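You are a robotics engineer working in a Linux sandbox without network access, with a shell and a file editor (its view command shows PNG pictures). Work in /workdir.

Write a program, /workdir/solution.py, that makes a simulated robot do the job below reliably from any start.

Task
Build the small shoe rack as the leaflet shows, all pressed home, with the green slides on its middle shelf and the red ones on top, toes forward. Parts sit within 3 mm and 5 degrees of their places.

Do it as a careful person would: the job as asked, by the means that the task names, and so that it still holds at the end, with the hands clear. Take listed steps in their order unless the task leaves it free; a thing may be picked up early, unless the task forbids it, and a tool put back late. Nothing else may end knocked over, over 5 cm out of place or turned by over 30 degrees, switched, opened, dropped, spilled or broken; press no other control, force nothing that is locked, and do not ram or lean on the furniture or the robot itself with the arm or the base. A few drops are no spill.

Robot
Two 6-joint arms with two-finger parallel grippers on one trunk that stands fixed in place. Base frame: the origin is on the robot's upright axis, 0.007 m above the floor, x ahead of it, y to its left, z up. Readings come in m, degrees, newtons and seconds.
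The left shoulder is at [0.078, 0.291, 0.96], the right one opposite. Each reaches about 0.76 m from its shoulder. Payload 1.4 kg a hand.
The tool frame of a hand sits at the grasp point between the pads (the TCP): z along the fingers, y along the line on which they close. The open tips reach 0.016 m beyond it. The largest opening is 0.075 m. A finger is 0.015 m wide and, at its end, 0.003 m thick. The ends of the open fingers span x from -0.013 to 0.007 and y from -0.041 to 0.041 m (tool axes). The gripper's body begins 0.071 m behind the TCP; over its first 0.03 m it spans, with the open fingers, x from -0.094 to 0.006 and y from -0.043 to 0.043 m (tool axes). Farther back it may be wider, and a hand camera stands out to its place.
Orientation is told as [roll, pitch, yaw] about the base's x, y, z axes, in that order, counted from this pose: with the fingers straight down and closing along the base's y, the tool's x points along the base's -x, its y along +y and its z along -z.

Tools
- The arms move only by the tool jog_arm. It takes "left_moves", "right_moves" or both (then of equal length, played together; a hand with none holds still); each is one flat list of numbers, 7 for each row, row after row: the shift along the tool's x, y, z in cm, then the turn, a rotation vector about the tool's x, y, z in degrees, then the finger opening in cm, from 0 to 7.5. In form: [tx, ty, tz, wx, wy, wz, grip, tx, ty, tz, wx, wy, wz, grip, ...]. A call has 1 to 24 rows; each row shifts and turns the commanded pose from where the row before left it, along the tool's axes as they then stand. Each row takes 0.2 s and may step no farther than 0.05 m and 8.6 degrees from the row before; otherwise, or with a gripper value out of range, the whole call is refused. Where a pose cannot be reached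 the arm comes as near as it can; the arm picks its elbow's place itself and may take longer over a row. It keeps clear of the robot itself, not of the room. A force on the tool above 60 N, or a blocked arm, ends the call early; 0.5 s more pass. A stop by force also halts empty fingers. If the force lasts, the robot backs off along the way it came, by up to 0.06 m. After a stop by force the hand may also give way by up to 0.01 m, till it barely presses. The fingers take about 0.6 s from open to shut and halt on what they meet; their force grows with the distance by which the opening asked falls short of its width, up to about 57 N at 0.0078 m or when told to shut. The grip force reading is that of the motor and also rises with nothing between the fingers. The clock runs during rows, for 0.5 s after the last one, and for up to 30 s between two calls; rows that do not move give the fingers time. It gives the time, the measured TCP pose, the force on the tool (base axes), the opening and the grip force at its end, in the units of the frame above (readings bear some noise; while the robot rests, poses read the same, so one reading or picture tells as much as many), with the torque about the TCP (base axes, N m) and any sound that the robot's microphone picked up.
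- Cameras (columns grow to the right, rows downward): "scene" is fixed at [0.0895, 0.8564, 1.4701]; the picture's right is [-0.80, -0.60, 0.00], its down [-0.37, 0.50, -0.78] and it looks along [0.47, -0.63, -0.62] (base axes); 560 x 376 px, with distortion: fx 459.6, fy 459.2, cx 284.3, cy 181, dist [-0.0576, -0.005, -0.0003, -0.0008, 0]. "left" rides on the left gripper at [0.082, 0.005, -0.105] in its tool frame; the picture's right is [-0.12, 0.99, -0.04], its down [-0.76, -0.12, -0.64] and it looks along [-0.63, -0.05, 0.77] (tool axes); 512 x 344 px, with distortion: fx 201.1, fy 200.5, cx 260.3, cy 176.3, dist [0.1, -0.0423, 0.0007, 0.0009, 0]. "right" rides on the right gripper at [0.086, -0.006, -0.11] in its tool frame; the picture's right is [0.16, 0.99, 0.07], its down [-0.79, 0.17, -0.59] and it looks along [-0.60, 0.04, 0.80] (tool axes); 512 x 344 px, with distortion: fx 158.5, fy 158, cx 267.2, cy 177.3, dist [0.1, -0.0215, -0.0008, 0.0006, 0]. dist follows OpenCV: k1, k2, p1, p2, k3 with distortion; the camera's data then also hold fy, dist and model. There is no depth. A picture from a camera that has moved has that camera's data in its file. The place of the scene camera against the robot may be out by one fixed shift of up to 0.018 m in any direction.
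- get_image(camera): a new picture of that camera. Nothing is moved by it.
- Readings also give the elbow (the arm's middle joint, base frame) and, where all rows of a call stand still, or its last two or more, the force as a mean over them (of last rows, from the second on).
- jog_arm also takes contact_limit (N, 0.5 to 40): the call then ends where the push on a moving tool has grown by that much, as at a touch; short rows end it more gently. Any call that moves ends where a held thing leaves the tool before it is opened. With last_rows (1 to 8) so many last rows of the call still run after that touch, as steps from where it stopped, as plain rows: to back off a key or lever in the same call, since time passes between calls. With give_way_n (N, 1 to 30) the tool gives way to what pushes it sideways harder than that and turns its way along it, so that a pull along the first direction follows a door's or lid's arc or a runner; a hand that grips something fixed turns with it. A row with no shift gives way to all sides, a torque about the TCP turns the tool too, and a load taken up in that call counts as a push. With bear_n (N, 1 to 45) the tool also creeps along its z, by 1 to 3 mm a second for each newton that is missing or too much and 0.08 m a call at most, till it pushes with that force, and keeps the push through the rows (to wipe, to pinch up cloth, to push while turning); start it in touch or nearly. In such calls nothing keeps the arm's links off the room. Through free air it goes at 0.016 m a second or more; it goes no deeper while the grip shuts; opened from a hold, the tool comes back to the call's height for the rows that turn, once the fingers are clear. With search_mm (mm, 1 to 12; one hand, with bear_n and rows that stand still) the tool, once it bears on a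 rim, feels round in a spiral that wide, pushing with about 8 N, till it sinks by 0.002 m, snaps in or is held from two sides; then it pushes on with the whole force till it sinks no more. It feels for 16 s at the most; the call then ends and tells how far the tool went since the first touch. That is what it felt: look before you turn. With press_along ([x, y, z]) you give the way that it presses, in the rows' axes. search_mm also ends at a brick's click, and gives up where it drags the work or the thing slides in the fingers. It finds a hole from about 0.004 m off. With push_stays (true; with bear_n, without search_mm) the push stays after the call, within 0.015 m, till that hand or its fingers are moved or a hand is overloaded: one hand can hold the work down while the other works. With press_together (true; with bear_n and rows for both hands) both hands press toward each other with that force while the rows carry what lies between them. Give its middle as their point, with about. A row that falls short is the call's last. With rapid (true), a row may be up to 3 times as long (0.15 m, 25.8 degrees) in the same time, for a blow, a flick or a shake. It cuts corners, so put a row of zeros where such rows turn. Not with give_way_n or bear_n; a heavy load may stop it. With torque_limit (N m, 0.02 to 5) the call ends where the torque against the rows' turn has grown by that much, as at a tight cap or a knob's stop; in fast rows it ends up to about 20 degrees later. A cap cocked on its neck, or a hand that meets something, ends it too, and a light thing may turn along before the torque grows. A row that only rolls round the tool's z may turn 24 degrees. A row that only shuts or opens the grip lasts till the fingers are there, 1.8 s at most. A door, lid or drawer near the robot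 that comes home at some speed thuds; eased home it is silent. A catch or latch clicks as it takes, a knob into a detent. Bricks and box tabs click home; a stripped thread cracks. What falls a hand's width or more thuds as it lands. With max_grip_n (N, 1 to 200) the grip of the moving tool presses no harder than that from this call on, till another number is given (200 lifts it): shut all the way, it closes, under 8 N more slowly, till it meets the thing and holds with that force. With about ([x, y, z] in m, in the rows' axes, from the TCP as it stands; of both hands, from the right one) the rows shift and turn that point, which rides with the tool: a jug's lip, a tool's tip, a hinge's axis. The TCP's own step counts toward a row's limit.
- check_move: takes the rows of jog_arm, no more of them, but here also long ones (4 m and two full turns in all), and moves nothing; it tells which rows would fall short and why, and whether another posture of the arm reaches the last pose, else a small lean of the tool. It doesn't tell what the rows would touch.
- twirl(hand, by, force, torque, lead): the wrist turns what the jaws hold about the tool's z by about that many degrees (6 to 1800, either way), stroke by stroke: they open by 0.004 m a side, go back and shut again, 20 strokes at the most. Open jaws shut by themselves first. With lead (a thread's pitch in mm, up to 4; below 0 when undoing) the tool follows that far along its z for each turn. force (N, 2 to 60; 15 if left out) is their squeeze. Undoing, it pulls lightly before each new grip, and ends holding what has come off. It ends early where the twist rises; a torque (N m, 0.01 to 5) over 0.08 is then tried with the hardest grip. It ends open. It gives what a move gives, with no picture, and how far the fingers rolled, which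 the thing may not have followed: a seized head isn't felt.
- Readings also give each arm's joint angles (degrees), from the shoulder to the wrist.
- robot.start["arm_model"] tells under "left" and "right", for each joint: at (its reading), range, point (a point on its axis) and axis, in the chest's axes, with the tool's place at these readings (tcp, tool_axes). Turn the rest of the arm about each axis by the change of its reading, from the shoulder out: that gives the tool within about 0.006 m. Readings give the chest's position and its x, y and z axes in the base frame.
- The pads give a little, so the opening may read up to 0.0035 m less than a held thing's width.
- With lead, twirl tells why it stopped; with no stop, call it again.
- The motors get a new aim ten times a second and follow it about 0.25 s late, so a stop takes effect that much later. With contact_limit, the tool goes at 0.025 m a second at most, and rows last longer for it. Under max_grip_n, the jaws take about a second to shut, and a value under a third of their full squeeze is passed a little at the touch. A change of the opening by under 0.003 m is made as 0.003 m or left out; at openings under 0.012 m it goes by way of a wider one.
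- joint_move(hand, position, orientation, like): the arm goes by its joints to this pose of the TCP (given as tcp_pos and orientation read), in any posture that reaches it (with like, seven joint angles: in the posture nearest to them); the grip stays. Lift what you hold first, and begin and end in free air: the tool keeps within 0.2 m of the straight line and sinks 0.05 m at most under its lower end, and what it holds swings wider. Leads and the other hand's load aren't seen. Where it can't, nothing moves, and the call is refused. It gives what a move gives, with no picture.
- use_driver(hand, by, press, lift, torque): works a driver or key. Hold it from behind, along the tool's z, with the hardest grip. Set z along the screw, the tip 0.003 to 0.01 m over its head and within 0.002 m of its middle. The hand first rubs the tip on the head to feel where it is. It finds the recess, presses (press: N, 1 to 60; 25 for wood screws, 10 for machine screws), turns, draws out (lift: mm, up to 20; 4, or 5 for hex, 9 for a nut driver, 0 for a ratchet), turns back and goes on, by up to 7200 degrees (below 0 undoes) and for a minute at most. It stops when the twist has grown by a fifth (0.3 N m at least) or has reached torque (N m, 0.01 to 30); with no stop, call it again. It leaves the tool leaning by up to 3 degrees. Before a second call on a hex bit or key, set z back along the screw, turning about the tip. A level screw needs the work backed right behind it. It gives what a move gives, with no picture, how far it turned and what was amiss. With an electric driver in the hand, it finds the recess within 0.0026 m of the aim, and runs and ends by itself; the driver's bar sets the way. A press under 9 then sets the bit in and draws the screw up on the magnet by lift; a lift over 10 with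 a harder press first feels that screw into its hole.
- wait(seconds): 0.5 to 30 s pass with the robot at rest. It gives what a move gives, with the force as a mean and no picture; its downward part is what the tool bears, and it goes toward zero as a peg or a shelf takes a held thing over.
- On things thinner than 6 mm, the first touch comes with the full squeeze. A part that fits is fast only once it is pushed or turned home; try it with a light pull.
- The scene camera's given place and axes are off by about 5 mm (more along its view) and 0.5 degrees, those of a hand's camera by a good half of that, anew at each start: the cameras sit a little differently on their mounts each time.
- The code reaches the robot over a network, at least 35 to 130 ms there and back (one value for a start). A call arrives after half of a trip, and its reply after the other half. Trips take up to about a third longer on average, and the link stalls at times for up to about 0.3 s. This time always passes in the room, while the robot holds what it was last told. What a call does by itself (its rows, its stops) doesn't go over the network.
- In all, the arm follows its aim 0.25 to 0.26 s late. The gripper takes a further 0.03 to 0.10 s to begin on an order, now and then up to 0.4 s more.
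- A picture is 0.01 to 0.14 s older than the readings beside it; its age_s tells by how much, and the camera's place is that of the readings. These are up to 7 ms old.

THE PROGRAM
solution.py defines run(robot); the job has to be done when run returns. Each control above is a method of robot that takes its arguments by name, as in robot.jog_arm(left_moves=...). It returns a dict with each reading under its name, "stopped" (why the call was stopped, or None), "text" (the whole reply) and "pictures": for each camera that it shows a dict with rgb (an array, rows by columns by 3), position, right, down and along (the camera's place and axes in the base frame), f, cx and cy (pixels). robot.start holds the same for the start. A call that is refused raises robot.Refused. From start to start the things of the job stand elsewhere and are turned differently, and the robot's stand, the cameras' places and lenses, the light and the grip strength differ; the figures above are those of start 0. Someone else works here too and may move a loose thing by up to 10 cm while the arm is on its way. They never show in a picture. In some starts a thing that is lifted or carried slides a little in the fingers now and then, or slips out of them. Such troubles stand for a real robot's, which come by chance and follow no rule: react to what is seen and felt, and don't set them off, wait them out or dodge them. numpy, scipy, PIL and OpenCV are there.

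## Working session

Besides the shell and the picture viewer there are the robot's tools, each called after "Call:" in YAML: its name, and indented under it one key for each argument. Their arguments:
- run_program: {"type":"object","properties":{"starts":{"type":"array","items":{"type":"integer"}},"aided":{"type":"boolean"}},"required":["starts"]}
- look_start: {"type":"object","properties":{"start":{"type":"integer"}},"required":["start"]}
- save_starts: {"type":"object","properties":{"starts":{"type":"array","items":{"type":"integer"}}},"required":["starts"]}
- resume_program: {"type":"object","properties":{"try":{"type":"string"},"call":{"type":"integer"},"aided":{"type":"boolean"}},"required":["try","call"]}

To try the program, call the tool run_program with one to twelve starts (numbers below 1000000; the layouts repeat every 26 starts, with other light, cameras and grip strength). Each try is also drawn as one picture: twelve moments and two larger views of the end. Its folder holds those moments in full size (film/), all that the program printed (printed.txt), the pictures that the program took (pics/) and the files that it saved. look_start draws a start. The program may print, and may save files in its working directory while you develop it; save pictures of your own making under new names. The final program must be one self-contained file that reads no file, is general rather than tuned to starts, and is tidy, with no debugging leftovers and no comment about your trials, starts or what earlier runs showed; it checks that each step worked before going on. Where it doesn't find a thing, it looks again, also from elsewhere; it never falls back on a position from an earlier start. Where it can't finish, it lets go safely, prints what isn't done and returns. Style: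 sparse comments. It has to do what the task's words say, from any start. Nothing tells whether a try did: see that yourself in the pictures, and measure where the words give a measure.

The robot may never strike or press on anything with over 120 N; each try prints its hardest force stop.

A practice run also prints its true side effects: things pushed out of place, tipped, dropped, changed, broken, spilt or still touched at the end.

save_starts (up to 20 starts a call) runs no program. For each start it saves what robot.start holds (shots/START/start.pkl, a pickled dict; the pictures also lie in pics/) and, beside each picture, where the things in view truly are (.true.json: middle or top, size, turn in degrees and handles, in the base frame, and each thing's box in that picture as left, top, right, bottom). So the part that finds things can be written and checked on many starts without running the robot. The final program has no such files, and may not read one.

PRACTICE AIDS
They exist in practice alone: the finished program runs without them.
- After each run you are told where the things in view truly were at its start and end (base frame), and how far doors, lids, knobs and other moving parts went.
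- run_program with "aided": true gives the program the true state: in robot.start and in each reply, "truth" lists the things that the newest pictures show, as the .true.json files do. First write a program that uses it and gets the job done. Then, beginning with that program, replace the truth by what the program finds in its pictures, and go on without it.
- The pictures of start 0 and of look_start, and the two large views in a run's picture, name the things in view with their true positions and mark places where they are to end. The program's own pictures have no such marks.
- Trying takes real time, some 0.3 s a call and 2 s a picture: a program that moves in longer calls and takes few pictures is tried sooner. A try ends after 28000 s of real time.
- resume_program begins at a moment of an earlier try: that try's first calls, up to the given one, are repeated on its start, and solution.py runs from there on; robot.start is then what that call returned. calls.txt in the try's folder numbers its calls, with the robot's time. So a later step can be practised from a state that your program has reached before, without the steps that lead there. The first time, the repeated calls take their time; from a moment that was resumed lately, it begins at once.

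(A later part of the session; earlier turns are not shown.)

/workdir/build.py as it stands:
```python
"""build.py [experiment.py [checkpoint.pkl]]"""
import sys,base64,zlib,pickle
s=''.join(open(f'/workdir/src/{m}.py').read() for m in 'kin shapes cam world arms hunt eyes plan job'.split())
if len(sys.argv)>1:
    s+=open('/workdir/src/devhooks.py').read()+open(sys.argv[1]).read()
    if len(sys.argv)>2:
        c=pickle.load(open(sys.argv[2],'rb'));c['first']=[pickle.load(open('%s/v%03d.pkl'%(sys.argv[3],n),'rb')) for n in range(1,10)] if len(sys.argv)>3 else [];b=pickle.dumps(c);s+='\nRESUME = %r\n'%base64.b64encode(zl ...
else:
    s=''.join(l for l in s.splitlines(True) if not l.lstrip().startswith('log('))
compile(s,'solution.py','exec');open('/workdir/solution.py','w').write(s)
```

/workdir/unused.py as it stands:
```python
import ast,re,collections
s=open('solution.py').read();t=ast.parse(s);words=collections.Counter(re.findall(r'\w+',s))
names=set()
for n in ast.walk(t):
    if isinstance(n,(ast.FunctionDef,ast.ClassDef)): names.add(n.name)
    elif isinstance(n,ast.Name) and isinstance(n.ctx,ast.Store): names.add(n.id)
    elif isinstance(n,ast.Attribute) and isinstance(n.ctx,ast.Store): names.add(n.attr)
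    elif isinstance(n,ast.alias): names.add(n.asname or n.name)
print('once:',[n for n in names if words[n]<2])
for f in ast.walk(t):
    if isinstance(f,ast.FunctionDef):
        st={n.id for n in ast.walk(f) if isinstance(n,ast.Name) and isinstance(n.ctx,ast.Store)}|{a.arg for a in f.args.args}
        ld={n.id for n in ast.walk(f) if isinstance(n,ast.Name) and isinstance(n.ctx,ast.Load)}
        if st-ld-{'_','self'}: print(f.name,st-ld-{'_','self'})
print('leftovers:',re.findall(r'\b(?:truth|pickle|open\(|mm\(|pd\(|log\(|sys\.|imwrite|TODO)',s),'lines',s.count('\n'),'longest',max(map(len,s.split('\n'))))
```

```bash
cd /workdir && cat src/job.py
```

```text
# ---------------------------------------------------------------- the job

SPRING_BACK = 0.0008  # of a slide, towards its heel, when its strap is let go


class Landings:
    """Learns from missed landings how the arm drifts as it sinks, and where a hole that is known so roughly may yet be."""

    def __init__(self, rng, doubt):
        self.holes, self.odds = rng.normal(0, doubt, (300, 2)), np.ones(300)
        self.spot = self.aim = np.zeros(2)
        self.drifts = [np.zeros(2)]

    def chance(self, spot):
        return np.exp(-(length(self.holes - spot[..., None, :]) / 0.0011) ** 2)

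    def missed(self, start, end):
        self.drifts.append(np.clip(0.7 * (end - start), -0.002, 0.002))
        self.odds *= 1 - 0.85 * self.chance(start + self.drifts[-1])
        self.spot = self.holes[np.argmax(self.chance(self.holes) @ self.odds)]
        self.aim = self.spot - np.sum(self.drifts, 0) / (len(self.drifts) - 0.7)


class Job:
    def __init__(self, robot):
        self.world = World(robot.start)
        self.arms = Arms(robot, self.world)
        self.eyes = Eyes(robot, self.world, self.arms)
        self.planner = Planner(self.world)
        self.failures, self.block_pulled = 0, False

    def take(self, hand, thing, grip):
        """Closes the hand on a thing."""
        world, arms = self.world, self.arms
        company = [world.block, thing] if thing.parent is world.block else [thing]
        cameras = [hand] + [other for other in SIDE if other == thing.parent] + ["scene"]
        planned = world.place(thing) @ grip.T
        arms.opening[hand] = grip.opening
        arms.travel(hand, arms.standoff(hand, planned, 0.05))
        for distance, stride in ((0.035, 0.015), (0, 0.008)):
            self.eyes.confirm(cameras, company)
            if gap(planned, world.place(thing) @ grip.T)[0] > 0.02 or thing in world.fallen() and world.overlaps(thing):
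                raise Trouble(f"the {thing.name} has moved")
            arms.opening[hand], T = self.planner.entry(hand, thing, grip)
            arms.glide(hand, backed(world.place(thing) @ T, distance), stride)
        self.eyes.look(cameras, company)
        log("grip miss", pd(inv(world.place(thing) @ T) @ world.hand(hand)), "nudge", mm(gap(T, grip.T)[0]), mm(arms.opening[hand]))
        if gap(world.place(thing) @ T, world.hand(hand))[0] > 0.002:
            arms.glide(hand, world.place(thing) @ T, 0.004)
        arms.grip(hand, 0, 25 if thing.shape is SLIDE else 200)
        log("width", world.width[hand], grip.width)
        if not {SLIDE: 0.5, SHELF: 0.75, TUBE: 0.95}[thing.shape] * grip.width - 0.002 < world.width[hand] < 1.1 * grip.width + 0.002:
            world.attach(thing, None if thing.parent is world.block else thing.parent)
            raise Trouble(f"the fingers missed the {thing.name}")
        thing.girth = max(grip.width, world.width[hand])
        world.attach(thing, hand)
        world.loosen(thing, spread([0.5, 2 + 1000 * gap(T, grip.T)[0], 0.5], [2, 0.5, 2]), world.hand(hand))
        world.assume(lambda X: untwist(world.relative(thing, hand, X) @ grip.T)[:, 1::2], spread(0.4, 0.7)[1::2])

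    def make_room(self, tube):
        """Draws the emptied block a little off the rack, for a tube that has fallen between the two."""
        world, arms, block = self.world, self.arms, self.world.block
        pull = shift(y=-0.035 * np.sign(world.relative(world.shelves[0], block)[1, 3]))
        hand, T = self.planner.hook(apply(world.relative(tube, block), TUBE.middle * world.size), pull)
        arms.park(OTHER[hand])
        arms.opening[hand] = 0
        arms.travel(hand, arms.standoff(hand, world.place(block) @ T, 0.04, UP))
        for height in (0.015, 0):
            self.eyes.confirm([hand, "scene"], [block])
            arms.glide(hand, shift(z=height) @ world.place(block) @ T, 0.008)
        self.block_pulled = True
        arms.glide(hand, world.place(block) @ pull @ T, 0.004)
        block.T = block.T @ pull
        world.stir(block, 8, 6)
        arms.back_off(hand, 0.04, UP)
        self.eyes.review()

    def fetch(self, things, goal):
        choice = self.planner.pick(things, goal)
        if choice is None:
            if self.block_pulled or not self.world.wedged(things[0]):
                raise Trouble(f"no hand can take the {things[0].name}")
            return self.make_room(things[0])
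        hand, thing, grip = choice
        self.arms.park(OTHER[hand])
        self.take(hand, thing, grip)
        self.arms.back_off(hand, 0.04, UP)

    def carrying(self, hand, place):
        """The hand's pose at which what it holds has this place."""
        return place @ inv(self.world.relative(self.world.held(hand), hand))

    def carry(self, hand, place, height):
        """Takes what the hand holds to some height over a place; ends early, telling False, if it slides in the fingers."""
        world, thing = self.world, self.world.held(hand)
        held = world.relative(thing, hand)
        if world.roofed(thing):
            raise Trouble(f"the {thing.name} is still under a shelf")

        def steady():
            self.eyes.look([hand] if thing.shape is TUBE else [hand, "scene"], [thing])
            log("slip", pd(world.relative(thing, hand) @ inv(held)))
            far, turn = gap(inv(held), inv(world.relative(thing, hand)))
            return far < 0.008 and turn < 5

        return self.arms.travel(hand, self.arms.standoff(hand, self.carrying(hand, place), height, UP), steady)

    def release(self, hand, parent=None):
        world, thing = self.world, self.world.held(hand)
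        self.arms.relax(hand)
        if thing:
            world.attach(thing, parent)
            world.loosen(thing, spread(1.5, 1.5))
        self.arms.grip(hand, min((thing.girth if thing else world.width[hand]) + 0.015, OPEN))
        self.arms.back_off(hand, 0.04)

    def hand_over(self, giver, meeting):
        thing, (place, grip) = self.world.held(giver), meeting
        if self.carry(giver, place, 0):
            self.take(OTHER[giver], thing, grip)
            self.release(giver)

    def put_down(self, hand, place):
        if self.carry(hand, place, 0.03):
            self.arms.glide(hand, self.carrying(hand, place), 0.01)
            self.release(hand)

    def regrip(self, hand, goal):
        """Works towards a hold that suits the goal; failing that, towards any other hold."""
        thing, meet, lay = self.world.held(hand), (self.planner.meeting, self.hand_over), (self.planner.station, self.put_down)
        for aim, (plan, act) in itertools.product((goal, None), {TUBE: [meet], SHELF: [meet, lay], SLIDE: [lay]}[thing.shape]):
            found = plan(hand, aim)
            if found is not None:
                return act(hand, found)
        raise Trouble(f"the {thing.name} can't be gripped anew")

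    def bring(self, things, parent, T):
        """Brings one of the things over pose T in the parent; tells the hand and the pose for the way round it is held."""
        world, planner = self.world, self.planner
        for _ in range(12):
            goal = world.within(parent, T)
            hand = next((hand for hand in SIDE if world.held(hand)), None)
            if hand is None:
                self.fetch(things, goal)
                continue
            things = [world.held(hand)]
            self.arms.park(OTHER[hand])
            way = planner.delivery(hand, goal)
            if way is None:
                self.regrip(hand, goal)
            elif self.carry(hand, world.within(parent, T @ way), 0.035):
                return hand, T @ way
        raise Trouble(f"no grip suits the {things[0].name}")

    def miss(self, thing, parent, T, spots, X=None):
        """How far the thing's spots lie from where they would at pose T in the parent."""
        return apply(self.world.place(thing, X) - self.world.within(parent, T, X), spots * self.world.size)

    def lower(self, hand, parent, T, spots, depth, play):
        """Sets what the hand holds down at pose T, where its spots go in by depth if they are no farther off than play."""
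        world, arms, thing = self.world, self.arms, self.world.held(hand)
        T, landings = shift(z=depth) @ T, Landings(world.rng, 0.0014 if depth else 0)

        def goal(height):
            return self.carrying(hand, shift(*landings.aim, height) @ world.within(parent, T))

        def look():
            self.eyes.look([hand, OTHER[hand]], [parent, thing])
            miss = self.miss(thing, parent, T, spots)
            log("seen", *mm(miss), arms.force[hand], "aim", mm(landings.aim))
            return miss[:, :2], miss[:, 2]

        def arrived():
            if depth:
                return arms.snaps or heights.max() < -depth * world.size / 2 and length(aside).max() < 0.0035
            borne = arms.force[hand][2] > free + 3
            return heights.mean() < (0.003 if borne else 0.001) and length(aside).max() < play + 0.0003

        for turn in range(4):
            if turn % 2 == 0:
                self.eyes.watch(OTHER[hand], [parent, thing], apply(world.within(parent, T), spots * world.size) + 0.01 * UP)
            self.eyes.confirm([OTHER[hand], hand, "scene"], [parent, thing])
            arms.glide(hand, goal(0.014))
            for n in range(6):
                arms.approach(hand, goal(0.003 if n else 0.006), 0.008 * UP, n > 0)
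                if arms.snaps:
                    return
                (aside, heights), free = look(), arms.force[hand][2]
                start, play = aside, play + 0.00005
                if length(aside - landings.aim).max() > play and heights.max() > -0.002:
                    continue
                for _ in range(3):
                    arms.sink(hand, heights.mean() + 0.001 + depth * (0.33 if heights.max() > -0.002 else 0.8))
                    aside, heights = look()
                    if arrived():
                        return
                    astray = length(aside - landings.spot).max() > (play if heights.max() > -0.002 else 0.0035)
                    if astray or arms.force[hand][2] > free + 7:
                        break
                landings.missed(start.mean(0), aside.mean(0))
                log("landed beside")
                if thing.shape is TUBE and arms.force[hand][2] > free + 2.5:
                    world.assume(lambda X: self.miss(thing, parent, T, spots, X)[..., 2], [0.0012])
                if arms.force[hand][2] > free + 7:
                    break
            arms.glide(hand, shift(z=0.02 - heights.min()) @ world.hand(hand), 0.008)
        raise Trouble(f"the {thing.name} didn't get to its place")

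    def insert(self, hand, parent, T, foot):
        """Presses the held tube into its socket. Without a snap, it is drawn out to show its foot and tried once more."""
        world, arms, tube = self.world, self.arms, self.world.held(hand)
        for again in (False, True):
            self.lower(hand, parent, T, foot, SOCKET_DEPTH, 0.001)
            arms.press({hand: world.hand(hand)[:3, 3]}, 19)
            world.stir(parent.root(), 1.5, 0.5)
            if arms.snaps:
                return
            self.eyes.look([OTHER[hand], hand], [parent, tube])
            log("after pressing", mm(self.miss(tube, parent, T, foot)))
            if again and length(self.miss(tube, parent, T, foot)[0, :2]) < 0.0035:
                return
            arms.back_off(hand, 0.035, UP)
        raise Trouble("the tube isn't in its socket")

    def push(self, thing, spots):
        """Presses a part home with the shut fingers, a hand on each spot."""
        world, arms = self.world, self.arms
        pushes = self.planner.pushes(thing, apply(world.place(thing), spots * world.size))
        for hand in SIDE:
            self.arms.park(hand)
        for hand, T, _ in pushes:
            log("push", hand, 180 - tilt_of(T), _)
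            arms.opening[hand] = 0
            arms.travel(hand, arms.standoff(hand, world.place(thing) @ T, 0.03, UP))
            self.eyes.confirm([hand, "scene"], [thing])
            arms.glide(hand, shift(z=0.014) @ world.place(thing) @ T)
            for again in (False, True, True):
                over = shift(z=0.005) @ world.place(thing) @ T
                if not again or gap(over, world.hand(hand))[0] > 0.002:
                    arms.approach(hand, over, 0.008 * UP, again)
                    self.eyes.look([hand], [thing])
            log("push miss", pd(inv(shift(z=0.005) @ world.place(thing) @ T) @ world.hand(hand)))
            arms.sink(hand, (world.hand(hand) - world.place(thing) @ T)[2, 3])
        arms.press({hand: apply(world.hand(hand), contact) for hand, _, contact in pushes}, 19 if len(spots) > 1 else 24)
        world.stir(thing.root(), 1.5, 0.5)
        for hand, _, _ in pushes:
            arms.back_off(hand, 0.03, UP)

    def fit(self, things, parent, home, spots, tops):
        """Puts one of the things at pose home, where it enters at its spots, and presses on its tops till it snaps in."""
        world, arms = self.world, self.arms
        thing = next((thing for thing in things if thing.parent is parent), None)
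        if thing is None:
            hand, T = self.bring(things, parent, home)
            thing, spots = world.held(hand), apply(inv(T) @ home, spots)
            try:
                if thing.shape is TUBE:
                    self.insert(hand, parent, T, spots)
                else:
                    self.lower(hand, parent, T, spots, SOCKET_DEPTH, 0.0008)
            except Trouble:
                if not arms.snaps:  # what has snapped in must be let go, or the hand would lift the rack
                    raise
            world.put(thing, parent, home, spread([0.3, 0.3, 1.5], 0.3 if arms.snaps else 1))
            self.release(hand)
        if not arms.snaps:
            self.push(thing, tops)
        if not arms.snaps:
            raise Trouble(f"the {thing.name} didn't snap in")
        world.put(thing, parent, home, spread(0.3, 0.15))
        thing.done = True

    def set_tube(self, shelf, corner):
        tubes = [tube for tube in self.world.tubes if not tube.done]
        if self.world.relative(self.world.shelves[1], self.world.block)[0, 3] > 0:
            tubes.reverse()  # the block is emptied from the side where the next shelf lies
        self.fit(tubes, shelf, self.world.facing(shelf) @ shift(*corner - SOCKET_DEPTH * UP), 0 * UP[None], TUBE_LENGTH * UP[None])

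    def set_shelf(self, shelf, below):
        self.fit([shelf], below, self.world.facing(below) @ shift(z=STOREY), CORNERS - SHELF_HEIGHT * UP, HUBS)

    def berth(self, shelf, side):
        """A slide's place on a shelf, with its toe towards the robot."""
        return self.world.facing(shelf) @ pose(rz(-90), (side * SLIDE_AT, 0, 0))

    def lies_at(self, slide, shelf, home, play):
        self.eyes.confirm([*SIDE, "scene"], [shelf, slide])
        off = untwist(inv(home) @ self.world.relative(slide, shelf))
        log("slide off", pd(twist(off)))
        return length(off[:2]) < play and abs(off[2]) < 0.004 and length(off[3:]) < np.radians(3.5)

    def set_slide(self, colour, shelf, side):
        world, home = self.world, self.berth(shelf, side)
        slides = [slide for slide in world.slides if slide.colour == colour and not slide.done]
        hand = self.bring(slides, shelf, home)[0]
        slide = world.held(hand)
        self.lower(hand, shelf, home @ shift(SPRING_BACK), SLIDE_SPOTS, 0, 0.0011)
        self.release(hand, shelf)
        world.assume(lambda X: untwist(inv(home) @ world.relative(slide, shelf, X))[:, 2:5], spread(0.4, 0.5)[2:5])
        slide.done = self.lies_at(slide, shelf, home, 0.0019 + 0.00013 * self.failures)
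        if not slide.done:
            raise Trouble(f"the {slide.name} lies off its place")

    def check_slide(self, colour, shelf, side):
        """Sets a slide anew if it hasn't stayed in its place."""
        world, home = self.world, self.berth(shelf, side)
        for slide in world.slides:
            if slide.done and gap(home, world.relative(slide, shelf))[0] < SLIDE_AT:
                slide.done = False
                world.stir(slide, 1, 1)
                self.eyes.watch("left", [shelf, slide], apply(world.place(slide), SLIDE_SPOTS))
                slide.done = self.lies_at(slide, shelf, home, 0.0026)
                if slide.done:
                    return
        self.set_slide(colour, shelf, side)

    def steps(self):
        world, checks = self.world, []
        blue, cream, pink = world.shelves

        def reach(spot):
            return min(length(apply(world.place(blue) @ world.facing(blue), spot) - arm_base(hand)) for hand in SIDE)

        for below, above, colour in ((blue, cream, "green"), (cream, pink, "red")):
            for corner in sorted(CORNERS, key=lambda corner: (-corner[1], -reach(corner))):
                yield f"a tube on the {below.name}", self.set_tube, (below, corner)
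            yield from checks
            yield f"the {above.name}", self.set_shelf, (above, below)
            sides = sorted((1, -1), key=lambda side: -reach([side * SLIDE_AT, 0, 0]))
            for side in sides:
                yield f"a {colour} slide", self.set_slide, (colour, above, side)
            checks = [(f"the check of a {colour} slide", self.check_slide, (colour, above, side)) for side in sides]
        yield from checks

    def draw_back(self):
        """Takes the hands out into free air; one that is shut without a proper hold opens first."""
        world, arms, report = self.world, self.arms, self.arms.stopped or ""
        for hand in SIDE:
            thing = world.held(hand)
            if thing and (world.width[hand] < 0.003 or f"({hand} hand): the held thing left" in report):
                thing.parent = thing.T = None
            with contextlib.suppress(Trouble):
                if world.held(hand) or arms.opening[hand]:
                    arms.back_off(hand, 0, UP if thing else None)
                else:
                    self.release(hand)

    def attempt(self, step, *arguments):
        self.arms.snaps = 0
        for self.failures in range(7):
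            self.planner.whim = max(self.failures - 1, 0) / 2
            try:
                return step(*arguments)
            except (Trouble, np.linalg.LinAlgError):
                log("TROUBLE", sys.exc_info()[1])
                self.draw_back()
                self.eyes.review()
        step(*arguments)

    def let_go(self):
        self.draw_back()
        for hand in SIDE:
            for _ in range(3):
                place = self.world.held(hand) and self.planner.station(hand, None)
                with contextlib.suppress(Trouble):
                    if place is not None:
                        self.put_down(hand, place)
            with contextlib.suppress(Trouble):
                if not self.world.held(hand):
                    self.arms.park(hand)


def run(robot):
    job, left = Job(robot), ["the whole rack"]
    try:
        job.eyes.survey()
        steps = list(job.steps())
        for n, (_, step, arguments) in enumerate(steps):
            left = [name for name, _, _ in steps[n:]]
            job.attempt(step, *arguments)
    except Exception as trouble:
        print(f"Stopped because {trouble}. Not done: {', '.join(left)}.")
    finally:
        job.let_go()
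```

```bash
cd /workdir && python build.py && python unused.py; cat src/plan.py
```

```text
once: []
leftovers: ['log(', 'log('] lines 2356 longest 146


# ---------------------------------------------------------------- choosing grips and places

NEVER, NARROW, BATCH = 1000.0, 0.005, 5000
SAME = {TUBE: np.array([flip @ pose(rz(a)) for flip in (np.eye(4), pose(rx(180), TUBE_LENGTH * UP)) for a in range(0, 360, 15)]),
        SHELF: pose(rz([0, 180])), SLIDE: np.eye(4)[None]}
# How far to the side the fingers may come down: a slide's soft, round strap makes way for them.
NUDGES = {TUBE: np.zeros(1), SHELF: np.zeros(1), SLIDE: np.array([0, -0.003, 0.003, -0.006, 0.006])}


class Grip:
    """A hand's pose in a thing, the opening to come with, the width that it holds, and its drawback."""

    def __init__(self, T, opening, width, cost):
        self.T, self.opening, self.width, self.cost = T, opening, width, cost


def grips_for(shape, s):
    if shape is TUBE:
        return [Grip(pose(tool_axes(0, tilt), (TUBE_LENGTH * s - 0.016) * UP) @ shift(z=-short), 0.04, 2 * TUBE_RADIUS * s,
                     cost + (tilt < 0)) for tilt in range(-90, 91, 6) for short, cost in ((0, 0), (0.008, 3.2), (0.011, 14))]
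    if shape is SLIDE:
        strap = [Grip(pose(tool_axes(heading, tilt), np.array([0.017 + way * back, 0, 0.024]) * s), OPEN, SLIDE_WIDTH * s,
                      abs(tilt - 15) / 40 + 60 * back)
                 for heading, way in ((0, -1), (180, 1)) for tilt in (-20, 0, 15, 25, *range(33, 75, 4)) for back in (0, 0.012)]
        aslant = [Grip(pose(rx(lean) @ tool_axes(heading, tilt), (x * s, 0, 0.029)), OPEN, SLIDE_WIDTH * s, 6 + abs(lean) / 3)
                  for heading, x in ((0, 0.011), (180, 0.023)) for tilt in (0, 15, 30, 38, 46) for lean in (-16, -8, 8, 16)]
        heel = [Grip(pose(tool_axes(0, tilt), (x * s, 0, 0.005)) @ shift(*-FINGERTIP), OPEN, 0.047 * s, 12)
                for x in (-0.02, -0.036) for tilt in range(20, 50, 5)]
        return strap + aslant + heel
    rim = [Grip(pose(tool_axes(heading, tilt), (0, RIM_AT * s, 0)), 0.026, 0.0134 * s, abs(tilt - 15) / 40)
           for heading in (0, 180) for tilt in range(-18, 55, 3)]
    edge = [Grip(pose(tool_axes(heading, 90) @ rz(roll), np.array([x, 0.002 - SHELF_HALF[1], -SKIRT / 2]) * s), 0.04, SKIRT * s,
                 1 + abs(heading - 90) / 60 + 15 * abs(x))
            for heading in range(45, 136, 15) for roll in (-90, 90) for x in (-0.05, 0, 0.05)]
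    rib = [Grip(pose(tool_axes(heading, tilt), (SLOT_PITCH[0] / 2 * s, heading / 90 * (tilt - 21) * 0.00018, -0.009)) @ shift(-0.0015, 0, -0.016),
                0.03, 0.008 * s, 12 + abs(tilt - 21) / 40) for heading in (-90, 90) for tilt in range(0, 55, 3)]
    return rim + edge + rib


def way_off(T):
    """The way that a hand leaves a grip: up, or backwards if one finger is much lower than the other."""
    return np.where(np.abs(T[..., 2, 1:2]) < 0.4, UP, -T[..., :3, 2])


def backed(T, distance):
    return pose(T[..., :3, :3], T[..., :3, 3] + np.asarray(distance)[..., None] * way_off(T))


class Planner:
    def __init__(self, world):
        self.world = world
        self.whim = 0.0  # chance's part in a choice, so that what has failed isn't tried for ever

    def grips(self, thing, hand):
        """The grips at which the hand's body stays off the thing itself."""
        s = self.world.size
        body = hand_balls(OPEN, self.world.mount[hand][:3, 3])[FINGER_BALLS:]
        grips = grips_for(thing.shape, s)
        centres = apply(np.array([grip.T for grip in grips]), body[:, :3])
        room = np.min([box_distance(centres, box * s) for box in thing.shape.boxes], 0) - body[:, 3]
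        return [grip for grip, free in zip(grips, room.min(1)) if free > 0.006]

    def rate(self, hand, poses, opening, skip=(), bearing_on=None, margin=1.0):
        """Cost of each hand pose, by the room for the joints and round the arm, there and on the way in."""
        world, flat = self.world, poses.reshape(-1, 4, 4)
        if len(flat) > BATCH:
            batches = np.array_split(flat, 1 + len(flat) // BATCH)
            return np.concatenate([self.rate(hand, batch, opening, skip, bearing_on, margin) for batch in batches]).reshape(poses.shape[:-2])
        cost, live = np.zeros(len(flat)), np.flatnonzero(inverse(hand, flat)[1] > -20)
        floor = min([world.floor] + [world.outline(thing)[:, 2].min() + 0.001 for thing in skip if thing.placed()])
        boxes = (*world.boxes(skip), floor)
        for distance in (0, 0.04):
            if not len(live):
                break
            q, room = world.joints_for(hand, backed(flat[live], distance))
            if bearing_on is not None and not distance:
                give = yielding(hand, q, apply(flat[live], bearing_on[None])[:, 0])
                cost[live] += 3 * length(give[:, 3:])
                room = np.minimum(room, 10 + joint_room(q + 45 * give))
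            live, q, room = (a[room > 4 * margin] for a in (live, q, room))
            centres, radii = world.balls(hand, q, opening)
            fingers, body = (clearance(centres[:, part], radii[part], *boxes) for part in np.s_[:FINGER_BALLS, FINGER_BALLS:])
            own = self_distance(centres[:, HAND_BALLS], radii[HAND_BALLS], centres[:, UPPER_ARM_BALLS])
            clear = np.min([fingers + 0.006, body, own], 0)
            cost[live] += 0.012 / np.clip(clear, 0.001, 0.025) + 150 * np.maximum(0.018 - body, 0)
            cost[live] += 8 / np.minimum(room, 30) + (q[:, 0] / 70) ** 4
            live = live[clear > 0.006 * margin]
        result = np.full(len(flat), NEVER)
        result[live] = cost[live]
        return result.reshape(poses.shape[:-2])

    def rate_grips(self, hand, thing, places, grips, pressing=False, margin=1.0):
        """Costs by place, grip and way round."""
        turns = scaled(SAME[thing.shape], self.world.size)
        poses = places[..., None, None, :, :] @ turns @ np.array([grip.T for grip in grips])[:, None]
        bearing_on = np.zeros(3) if pressing and thing.shape is TUBE else None
        cost = self.rate(hand, poses, max(grip.width for grip in grips) + NARROW, [thing], bearing_on, margin)
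        askew = 25 * poses[..., 2, 1] ** 2 * (thing.shape is TUBE)
        own = np.array([grip.cost / 2 for grip in grips])
        if bearing_on is not None:  # a tube that lies back between the fingers can't be seen going in
            own += [NEVER * (apply(inv(grip.T), TUBE.middle)[0] < -0.025) for grip in grips]
        return cost + askew + own[:, None]

    def turned(self, thing, grip, way):
        return Grip(scaled(SAME[thing.shape][way], self.world.size) @ grip.T, grip.opening, grip.width, grip.cost)

    def pick(self, things, goal):
        """The hand, thing and grip that get to the goal with the least trouble, or None."""
        options = []
        grips = {hand: self.grips(things[0], hand) for hand in SIDE}
        ahead = {hand: self.rate_grips(hand, things[0], goal, grips[hand], True).min(1) for hand in SIDE}
        if things[0].shape is SLIDE:
            ahead = self.relay(things[0], goal)[0]
        if things[0].shape is SHELF:
            edge = {hand: min(cost for cost, grip in zip(ahead[hand], grips[hand]) if abs(grip.T[2, 1]) > 0.7) for hand in SIDE}
            ahead = {hand: np.minimum(ahead[hand], [4 + edge[OTHER[hand]] + 6 * grip.cost for grip in grips[hand]]) for hand in SIDE}
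        for hand, (rank, thing) in itertools.product(SIDE, enumerate(thing for thing in things if thing.placed())):
            nudges = NUDGES[thing.shape]
            cost = self.rate_grips(hand, thing, self.world.place(thing) @ shift(y=nudges), grips[hand])
            cost = (cost + 1500 * np.abs(nudges)[:, None, None]).min(0) + np.minimum(ahead[hand], 30)[:, None]
            cost += self.whim * self.world.rng.normal(3, 1, cost.shape)
            if self.world.roofed(thing):
                exits = shift(*np.vstack([far * ASLANT[far * ASLANT[:, 2] < 0.06] for far in (0.06, 0.11)]).T) @ self.world.place(thing)
                cost += self.rate_grips(hand, thing, exits[self.free(thing, exits, 0.01)], grips[hand]).min(0, initial=NEVER)
            g, way = np.unravel_index(cost.argmin(), cost.shape)
            if cost.min() < NEVER:
                in_the_way = thing in self.world.fallen() or self.world.place(thing)[2, 3] > self.world.floor + STOREY
                options.append((cost.min() + 0.6 * (rank // 2) - 100 * in_the_way, hand, thing, self.turned(thing, grips[hand][g], way)))
        return min(options, key=lambda option: option[0])[1:] if options else None

    def hook(self, near, pull):
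        """A hand and its pose in the block for a pull with the shut fingertips in a hole, as near a spot as can be."""
        world, block = self.world, self.world.block
        mouths = (BLOCK_HOLES * (1 - UP) + BLOCK_HEIGHT * UP) * world.size
        poses = pose(tool_axes(*combinations(range(0, 360, 15), (12, 20, 28)))[:, None], mouths - 0.007 * UP) @ shift(*-FINGERTIP)
        ends = world.place(block) @ np.array([poses, pull @ poses])
        costs = {hand: self.rate(hand, ends, 0, [block]).sum(0) + 20 * length(mouths - near) for hand in SIDE}
        hand = min(SIDE, key=lambda hand: costs[hand].min())
        if costs[hand].min() >= NEVER:
            raise Trouble("no hand can move the block")
        return hand, poses.reshape(-1, 4, 4)[costs[hand].argmin()]

    def present_grip(self, hand):
        thing = self.world.held(hand)
        return Grip(inv(self.world.relative(thing, hand)), thing.girth + 0.012, thing.girth, 0)

    def delivery(self, hand, goal):
        """The way round in which the hand can bring what it holds to the goal, or None."""
        thing = self.world.held(hand)
        cost = self.rate_grips(hand, thing, goal, [self.present_grip(hand)], True, 0.4)[0]
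        return SAME[thing.shape][cost.argmin()] if cost.min() < NEVER else None

    def push_options(self, hand, thing, point):
        """Ways for a hand's shut fingers to bear down on a point: cost, pose in the thing, spot of the hand, its arm's balls."""
        world, options = self.world, []
        ways = [(FINGERTIP, range(0, 88 if thing.shape is SHELF else 43, 3))]
        ways += [(np.array([FINGER_FRONT, 0, z]), [90]) for z in (-0.04, -0.025, -0.01) if thing.shape is TUBE]
        for spot, tilts in ways:
            poses = pose(tool_axes(*combinations(range(-120, 121, 3), tilts)), point) @ shift(*-spot)
            cost = self.rate(hand, shift(z=0.006) @ poses, 0, bearing_on=spot)
            options += [(c, T, spot) for c, T in zip(cost, poses) if c < NEVER]
        return [(cost, inv(world.place(thing)) @ T, spot, world.balls(hand, world.joints_for(hand, T)[0], 0))
                for cost, T, spot in sorted(options, key=lambda option: option[0])[:60]]

    def pushes(self, thing, points):
        """For each of one or two points (the left one first) a hand, its pose in the thing and the spot that bears."""
        choices = []
        for hands in itertools.combinations(SIDE, len(points)):
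            options = [[(hand, *option) for option in self.push_options(hand, thing, point)] for hand, point in zip(hands, points)]
            choices += itertools.product(*options)
        for choice in sorted(choices, key=lambda choice: sum(option[1] for option in choice)):
            if len(choice) == 1 or ball_distance(*choice[0][4], *choice[1][4]) > 0.04:
                return [(hand, T, spot) for hand, _, T, spot, _ in choice]
        raise Trouble(f"no hand can press the {thing.name}")

    def entry(self, hand, thing, grip):
        """The widest opening at which the fingers keep off the things around, and the hand's pose in the thing for it."""
        world, options = self.world, []
        for nudge, opening in itertools.product(NUDGES[thing.shape], np.linspace(grip.opening, grip.width + NARROW, 6)):
            T = shift(y=nudge) @ grip.T
            centres, radii = world.balls(hand, world.joints_for(hand, world.place(thing) @ T)[0], opening)
            clear = clearance(centres[:FINGER_BALLS], radii[:FINGER_BALLS], *world.boxes([thing]), 0)
            options.append((min(clear, 0.002) - abs(nudge) / 2, opening, T))
        return max(options, key=lambda option: option[0])[1:]

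    def onward(self, hand, thing, goal, count):
        """The best grips and their costs; with a goal, those that suit it, also if they come out a little off."""
        grips = self.grips(thing, hand)
        if goal is None:
            costs = self.world.rng.normal([3 + grip.cost for grip in grips], 0.5)
        else:
            ways = np.vstack([0 * UP, ring(1, 0, 4)])
            sags = pose(rot(np.radians(5 if thing.shape is SHELF else 2) * ways[1:]))
            costs = self.rate_grips(hand, thing, goal @ np.vstack([shift(*0.005 * ways.T), sags]), grips, True).min(-1)
            costs = np.where(costs[0] < NEVER, np.minimum(costs, costs[0] + 8).mean(0), NEVER)
        best = np.argsort(costs)[:count]
        return [grips[g] for g in best], costs[best]

    def free(self, thing, places, margin, skip=()):
        points = apply(places, thing.shape.points * self.world.size)
        return clearance(points, 0, *self.world.boxes([thing, *skip]), 0) > margin

    def offers(self, hand):
        """Places in free air where the hand can hold out what it has: a shelf level, a tube roughly so."""
        world, thing, held = self.world, self.world.held(hand), self.present_grip(hand)
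        *spot, heading, tilt = world.rng.uniform([0.22, -0.4, 0.14, -180, 0], [0.6, 0.4, 0.42, 180, 75], (60000, 5)).T
        turns = rz(heading) if thing.shape is SHELF else tool_axes(heading, tilt) @ held.T[:3, :3].T
        places = shift(z=world.floor) @ shift(*spot) @ pose(turns)
        fit = (inverse(hand, places @ held.T)[1] > 10) & (apply(places, box_corners(*thing.shape.boxes[0]))[..., 0].min(1) > 0.15)
        places = places[fit & ((np.abs(places[:, 2, 2]) < 0.7) | (thing.shape is SHELF))]
        return places[self.free(thing, places, 0.03)][:500 if thing.shape is SHELF else 150]

    def meeting(self, giver, goal):
        """Where one hand holds a thing out, and the grip with which the other takes it."""
        world, taker = self.world, OTHER[giver]
        thing, held, places = world.held(giver), self.present_grip(giver), self.offers(giver)
        grips, ahead = self.onward(taker, thing, goal, 70 if thing.shape is SHELF else 14)
        poses = scaled(SAME[thing.shape], world.size) @ np.array([grip.T for grip in grips])[:, None]
        balls = {hand: hand_balls(0.04, world.mount[hand][:3, 3]) for hand in SIDE}
        apart = ball_distance(apply(poses, balls[taker][:, :3]), balls[taker][:, 3], apply(held.T, balls[giver][:, :3]), balls[giver][:, 3])
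        cost = self.rate_grips(taker, thing, places, grips) + ahead[:, None] + NEVER * (apart < 0.015) + 0.2 / np.clip(apart, 0.015, 0.06)
        cost += (self.rate(giver, places @ held.T, held.opening, [thing]) + ~self.free(thing, places, 0.05))[:, None, None]
        for k, g, way in zip(*np.unravel_index(np.argsort(cost, None)[:(cost < NEVER).sum()], cost.shape)):
            centres, radii = world.balls(giver, world.joints_for(giver, backed(places[k] @ held.T, [0, 0.04]))[0], 0.04)
            lane = world.joints_for(taker, backed(places[k] @ poses[g, way], [0, 0.025, 0.05, 0.07]))[0]
            between = ball_distance(*world.balls(taker, lane[:3], 0.04), centres.reshape(-1, 3), np.tile(radii, 2)).min()
            if between > min(0.03, 0.8 * apart[g, way]) and world.body_room(taker, lane, [thing]).min() > 0.01:
                return places[k], self.turned(thing, grips[g], way)
        return None

    def stations(self, thing):
        """Free places to put a thing down: on the work, on the block or on a shelf."""
        world, n = self.world, 8000 if thing.shape is SHELF else 1500
        spots = list(world.ground_spots(n))
        for support in world.shelves[1:] + [world.block]:
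            covered = any(tube.done and tube.parent is support for tube in world.tubes)
            if thing.shape is SLIDE and support.placed() and not covered:
                top = support.shape.boxes[0, 1] * world.size
                spots += list(apply(world.place(support), top * world.rng.uniform([-0.7, -0.4, 1], [0.7, 0.4, 1], (n // 15, 3))))
        places = pose(rz(world.rng.uniform(0, 360, len(spots))), spots) @ scaled(lying(thing), world.size)
        return places[self.free(thing, shift(z=0.01) @ places, 0.008)]

    def relay(self, thing, goal):
        """Costs of getting to the goal, by way of places to grip anew: for each hand's grips, and for those places."""
        places, direct, here = self.stations(thing), {}, {}
        for hand in SIDE:
            grips = self.grips(thing, hand)
            direct[hand] = self.rate_grips(hand, thing, goal, grips, True).min(-1)
            here[hand] = self.rate_grips(hand, thing, places, grips).min(-1)
        ahead = direct
        for _ in range(3):
            onward = 2 + np.min([(here[hand] + ahead[hand]).min(1) for hand in SIDE], 0)
            ahead = {hand: np.minimum(direct[hand], (here[hand] + onward[:, None]).min(0, initial=NEVER)) for hand in SIDE}
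        return ahead, places, onward

    def station(self, hand, goal):
        """Where to put down what the hand holds; with a goal, on the way there. What can't be laid flat is set on one end."""
        thing, held = self.world.held(hand), self.present_grip(hand)
        places, onward = (self.stations(thing), 0) if goal is None else self.relay(thing, goal)[1:]
        for tip in [np.eye(3)] + [turn(way * deg) for deg in (20, 45) for turn in (ry, rx) for way in (1, -1)]:
            lift = -apply(lying(thing) @ pose(tip), thing.shape.points)[:, 2].min() * self.world.size
            tipped = shift(z=lift) @ places @ pose(tip)
            cost = onward + self.rate(hand, tipped @ held.T, held.opening, [thing])
            if (cost < NEVER).any():
                return tipped[cost.argmin()]
        return None
```

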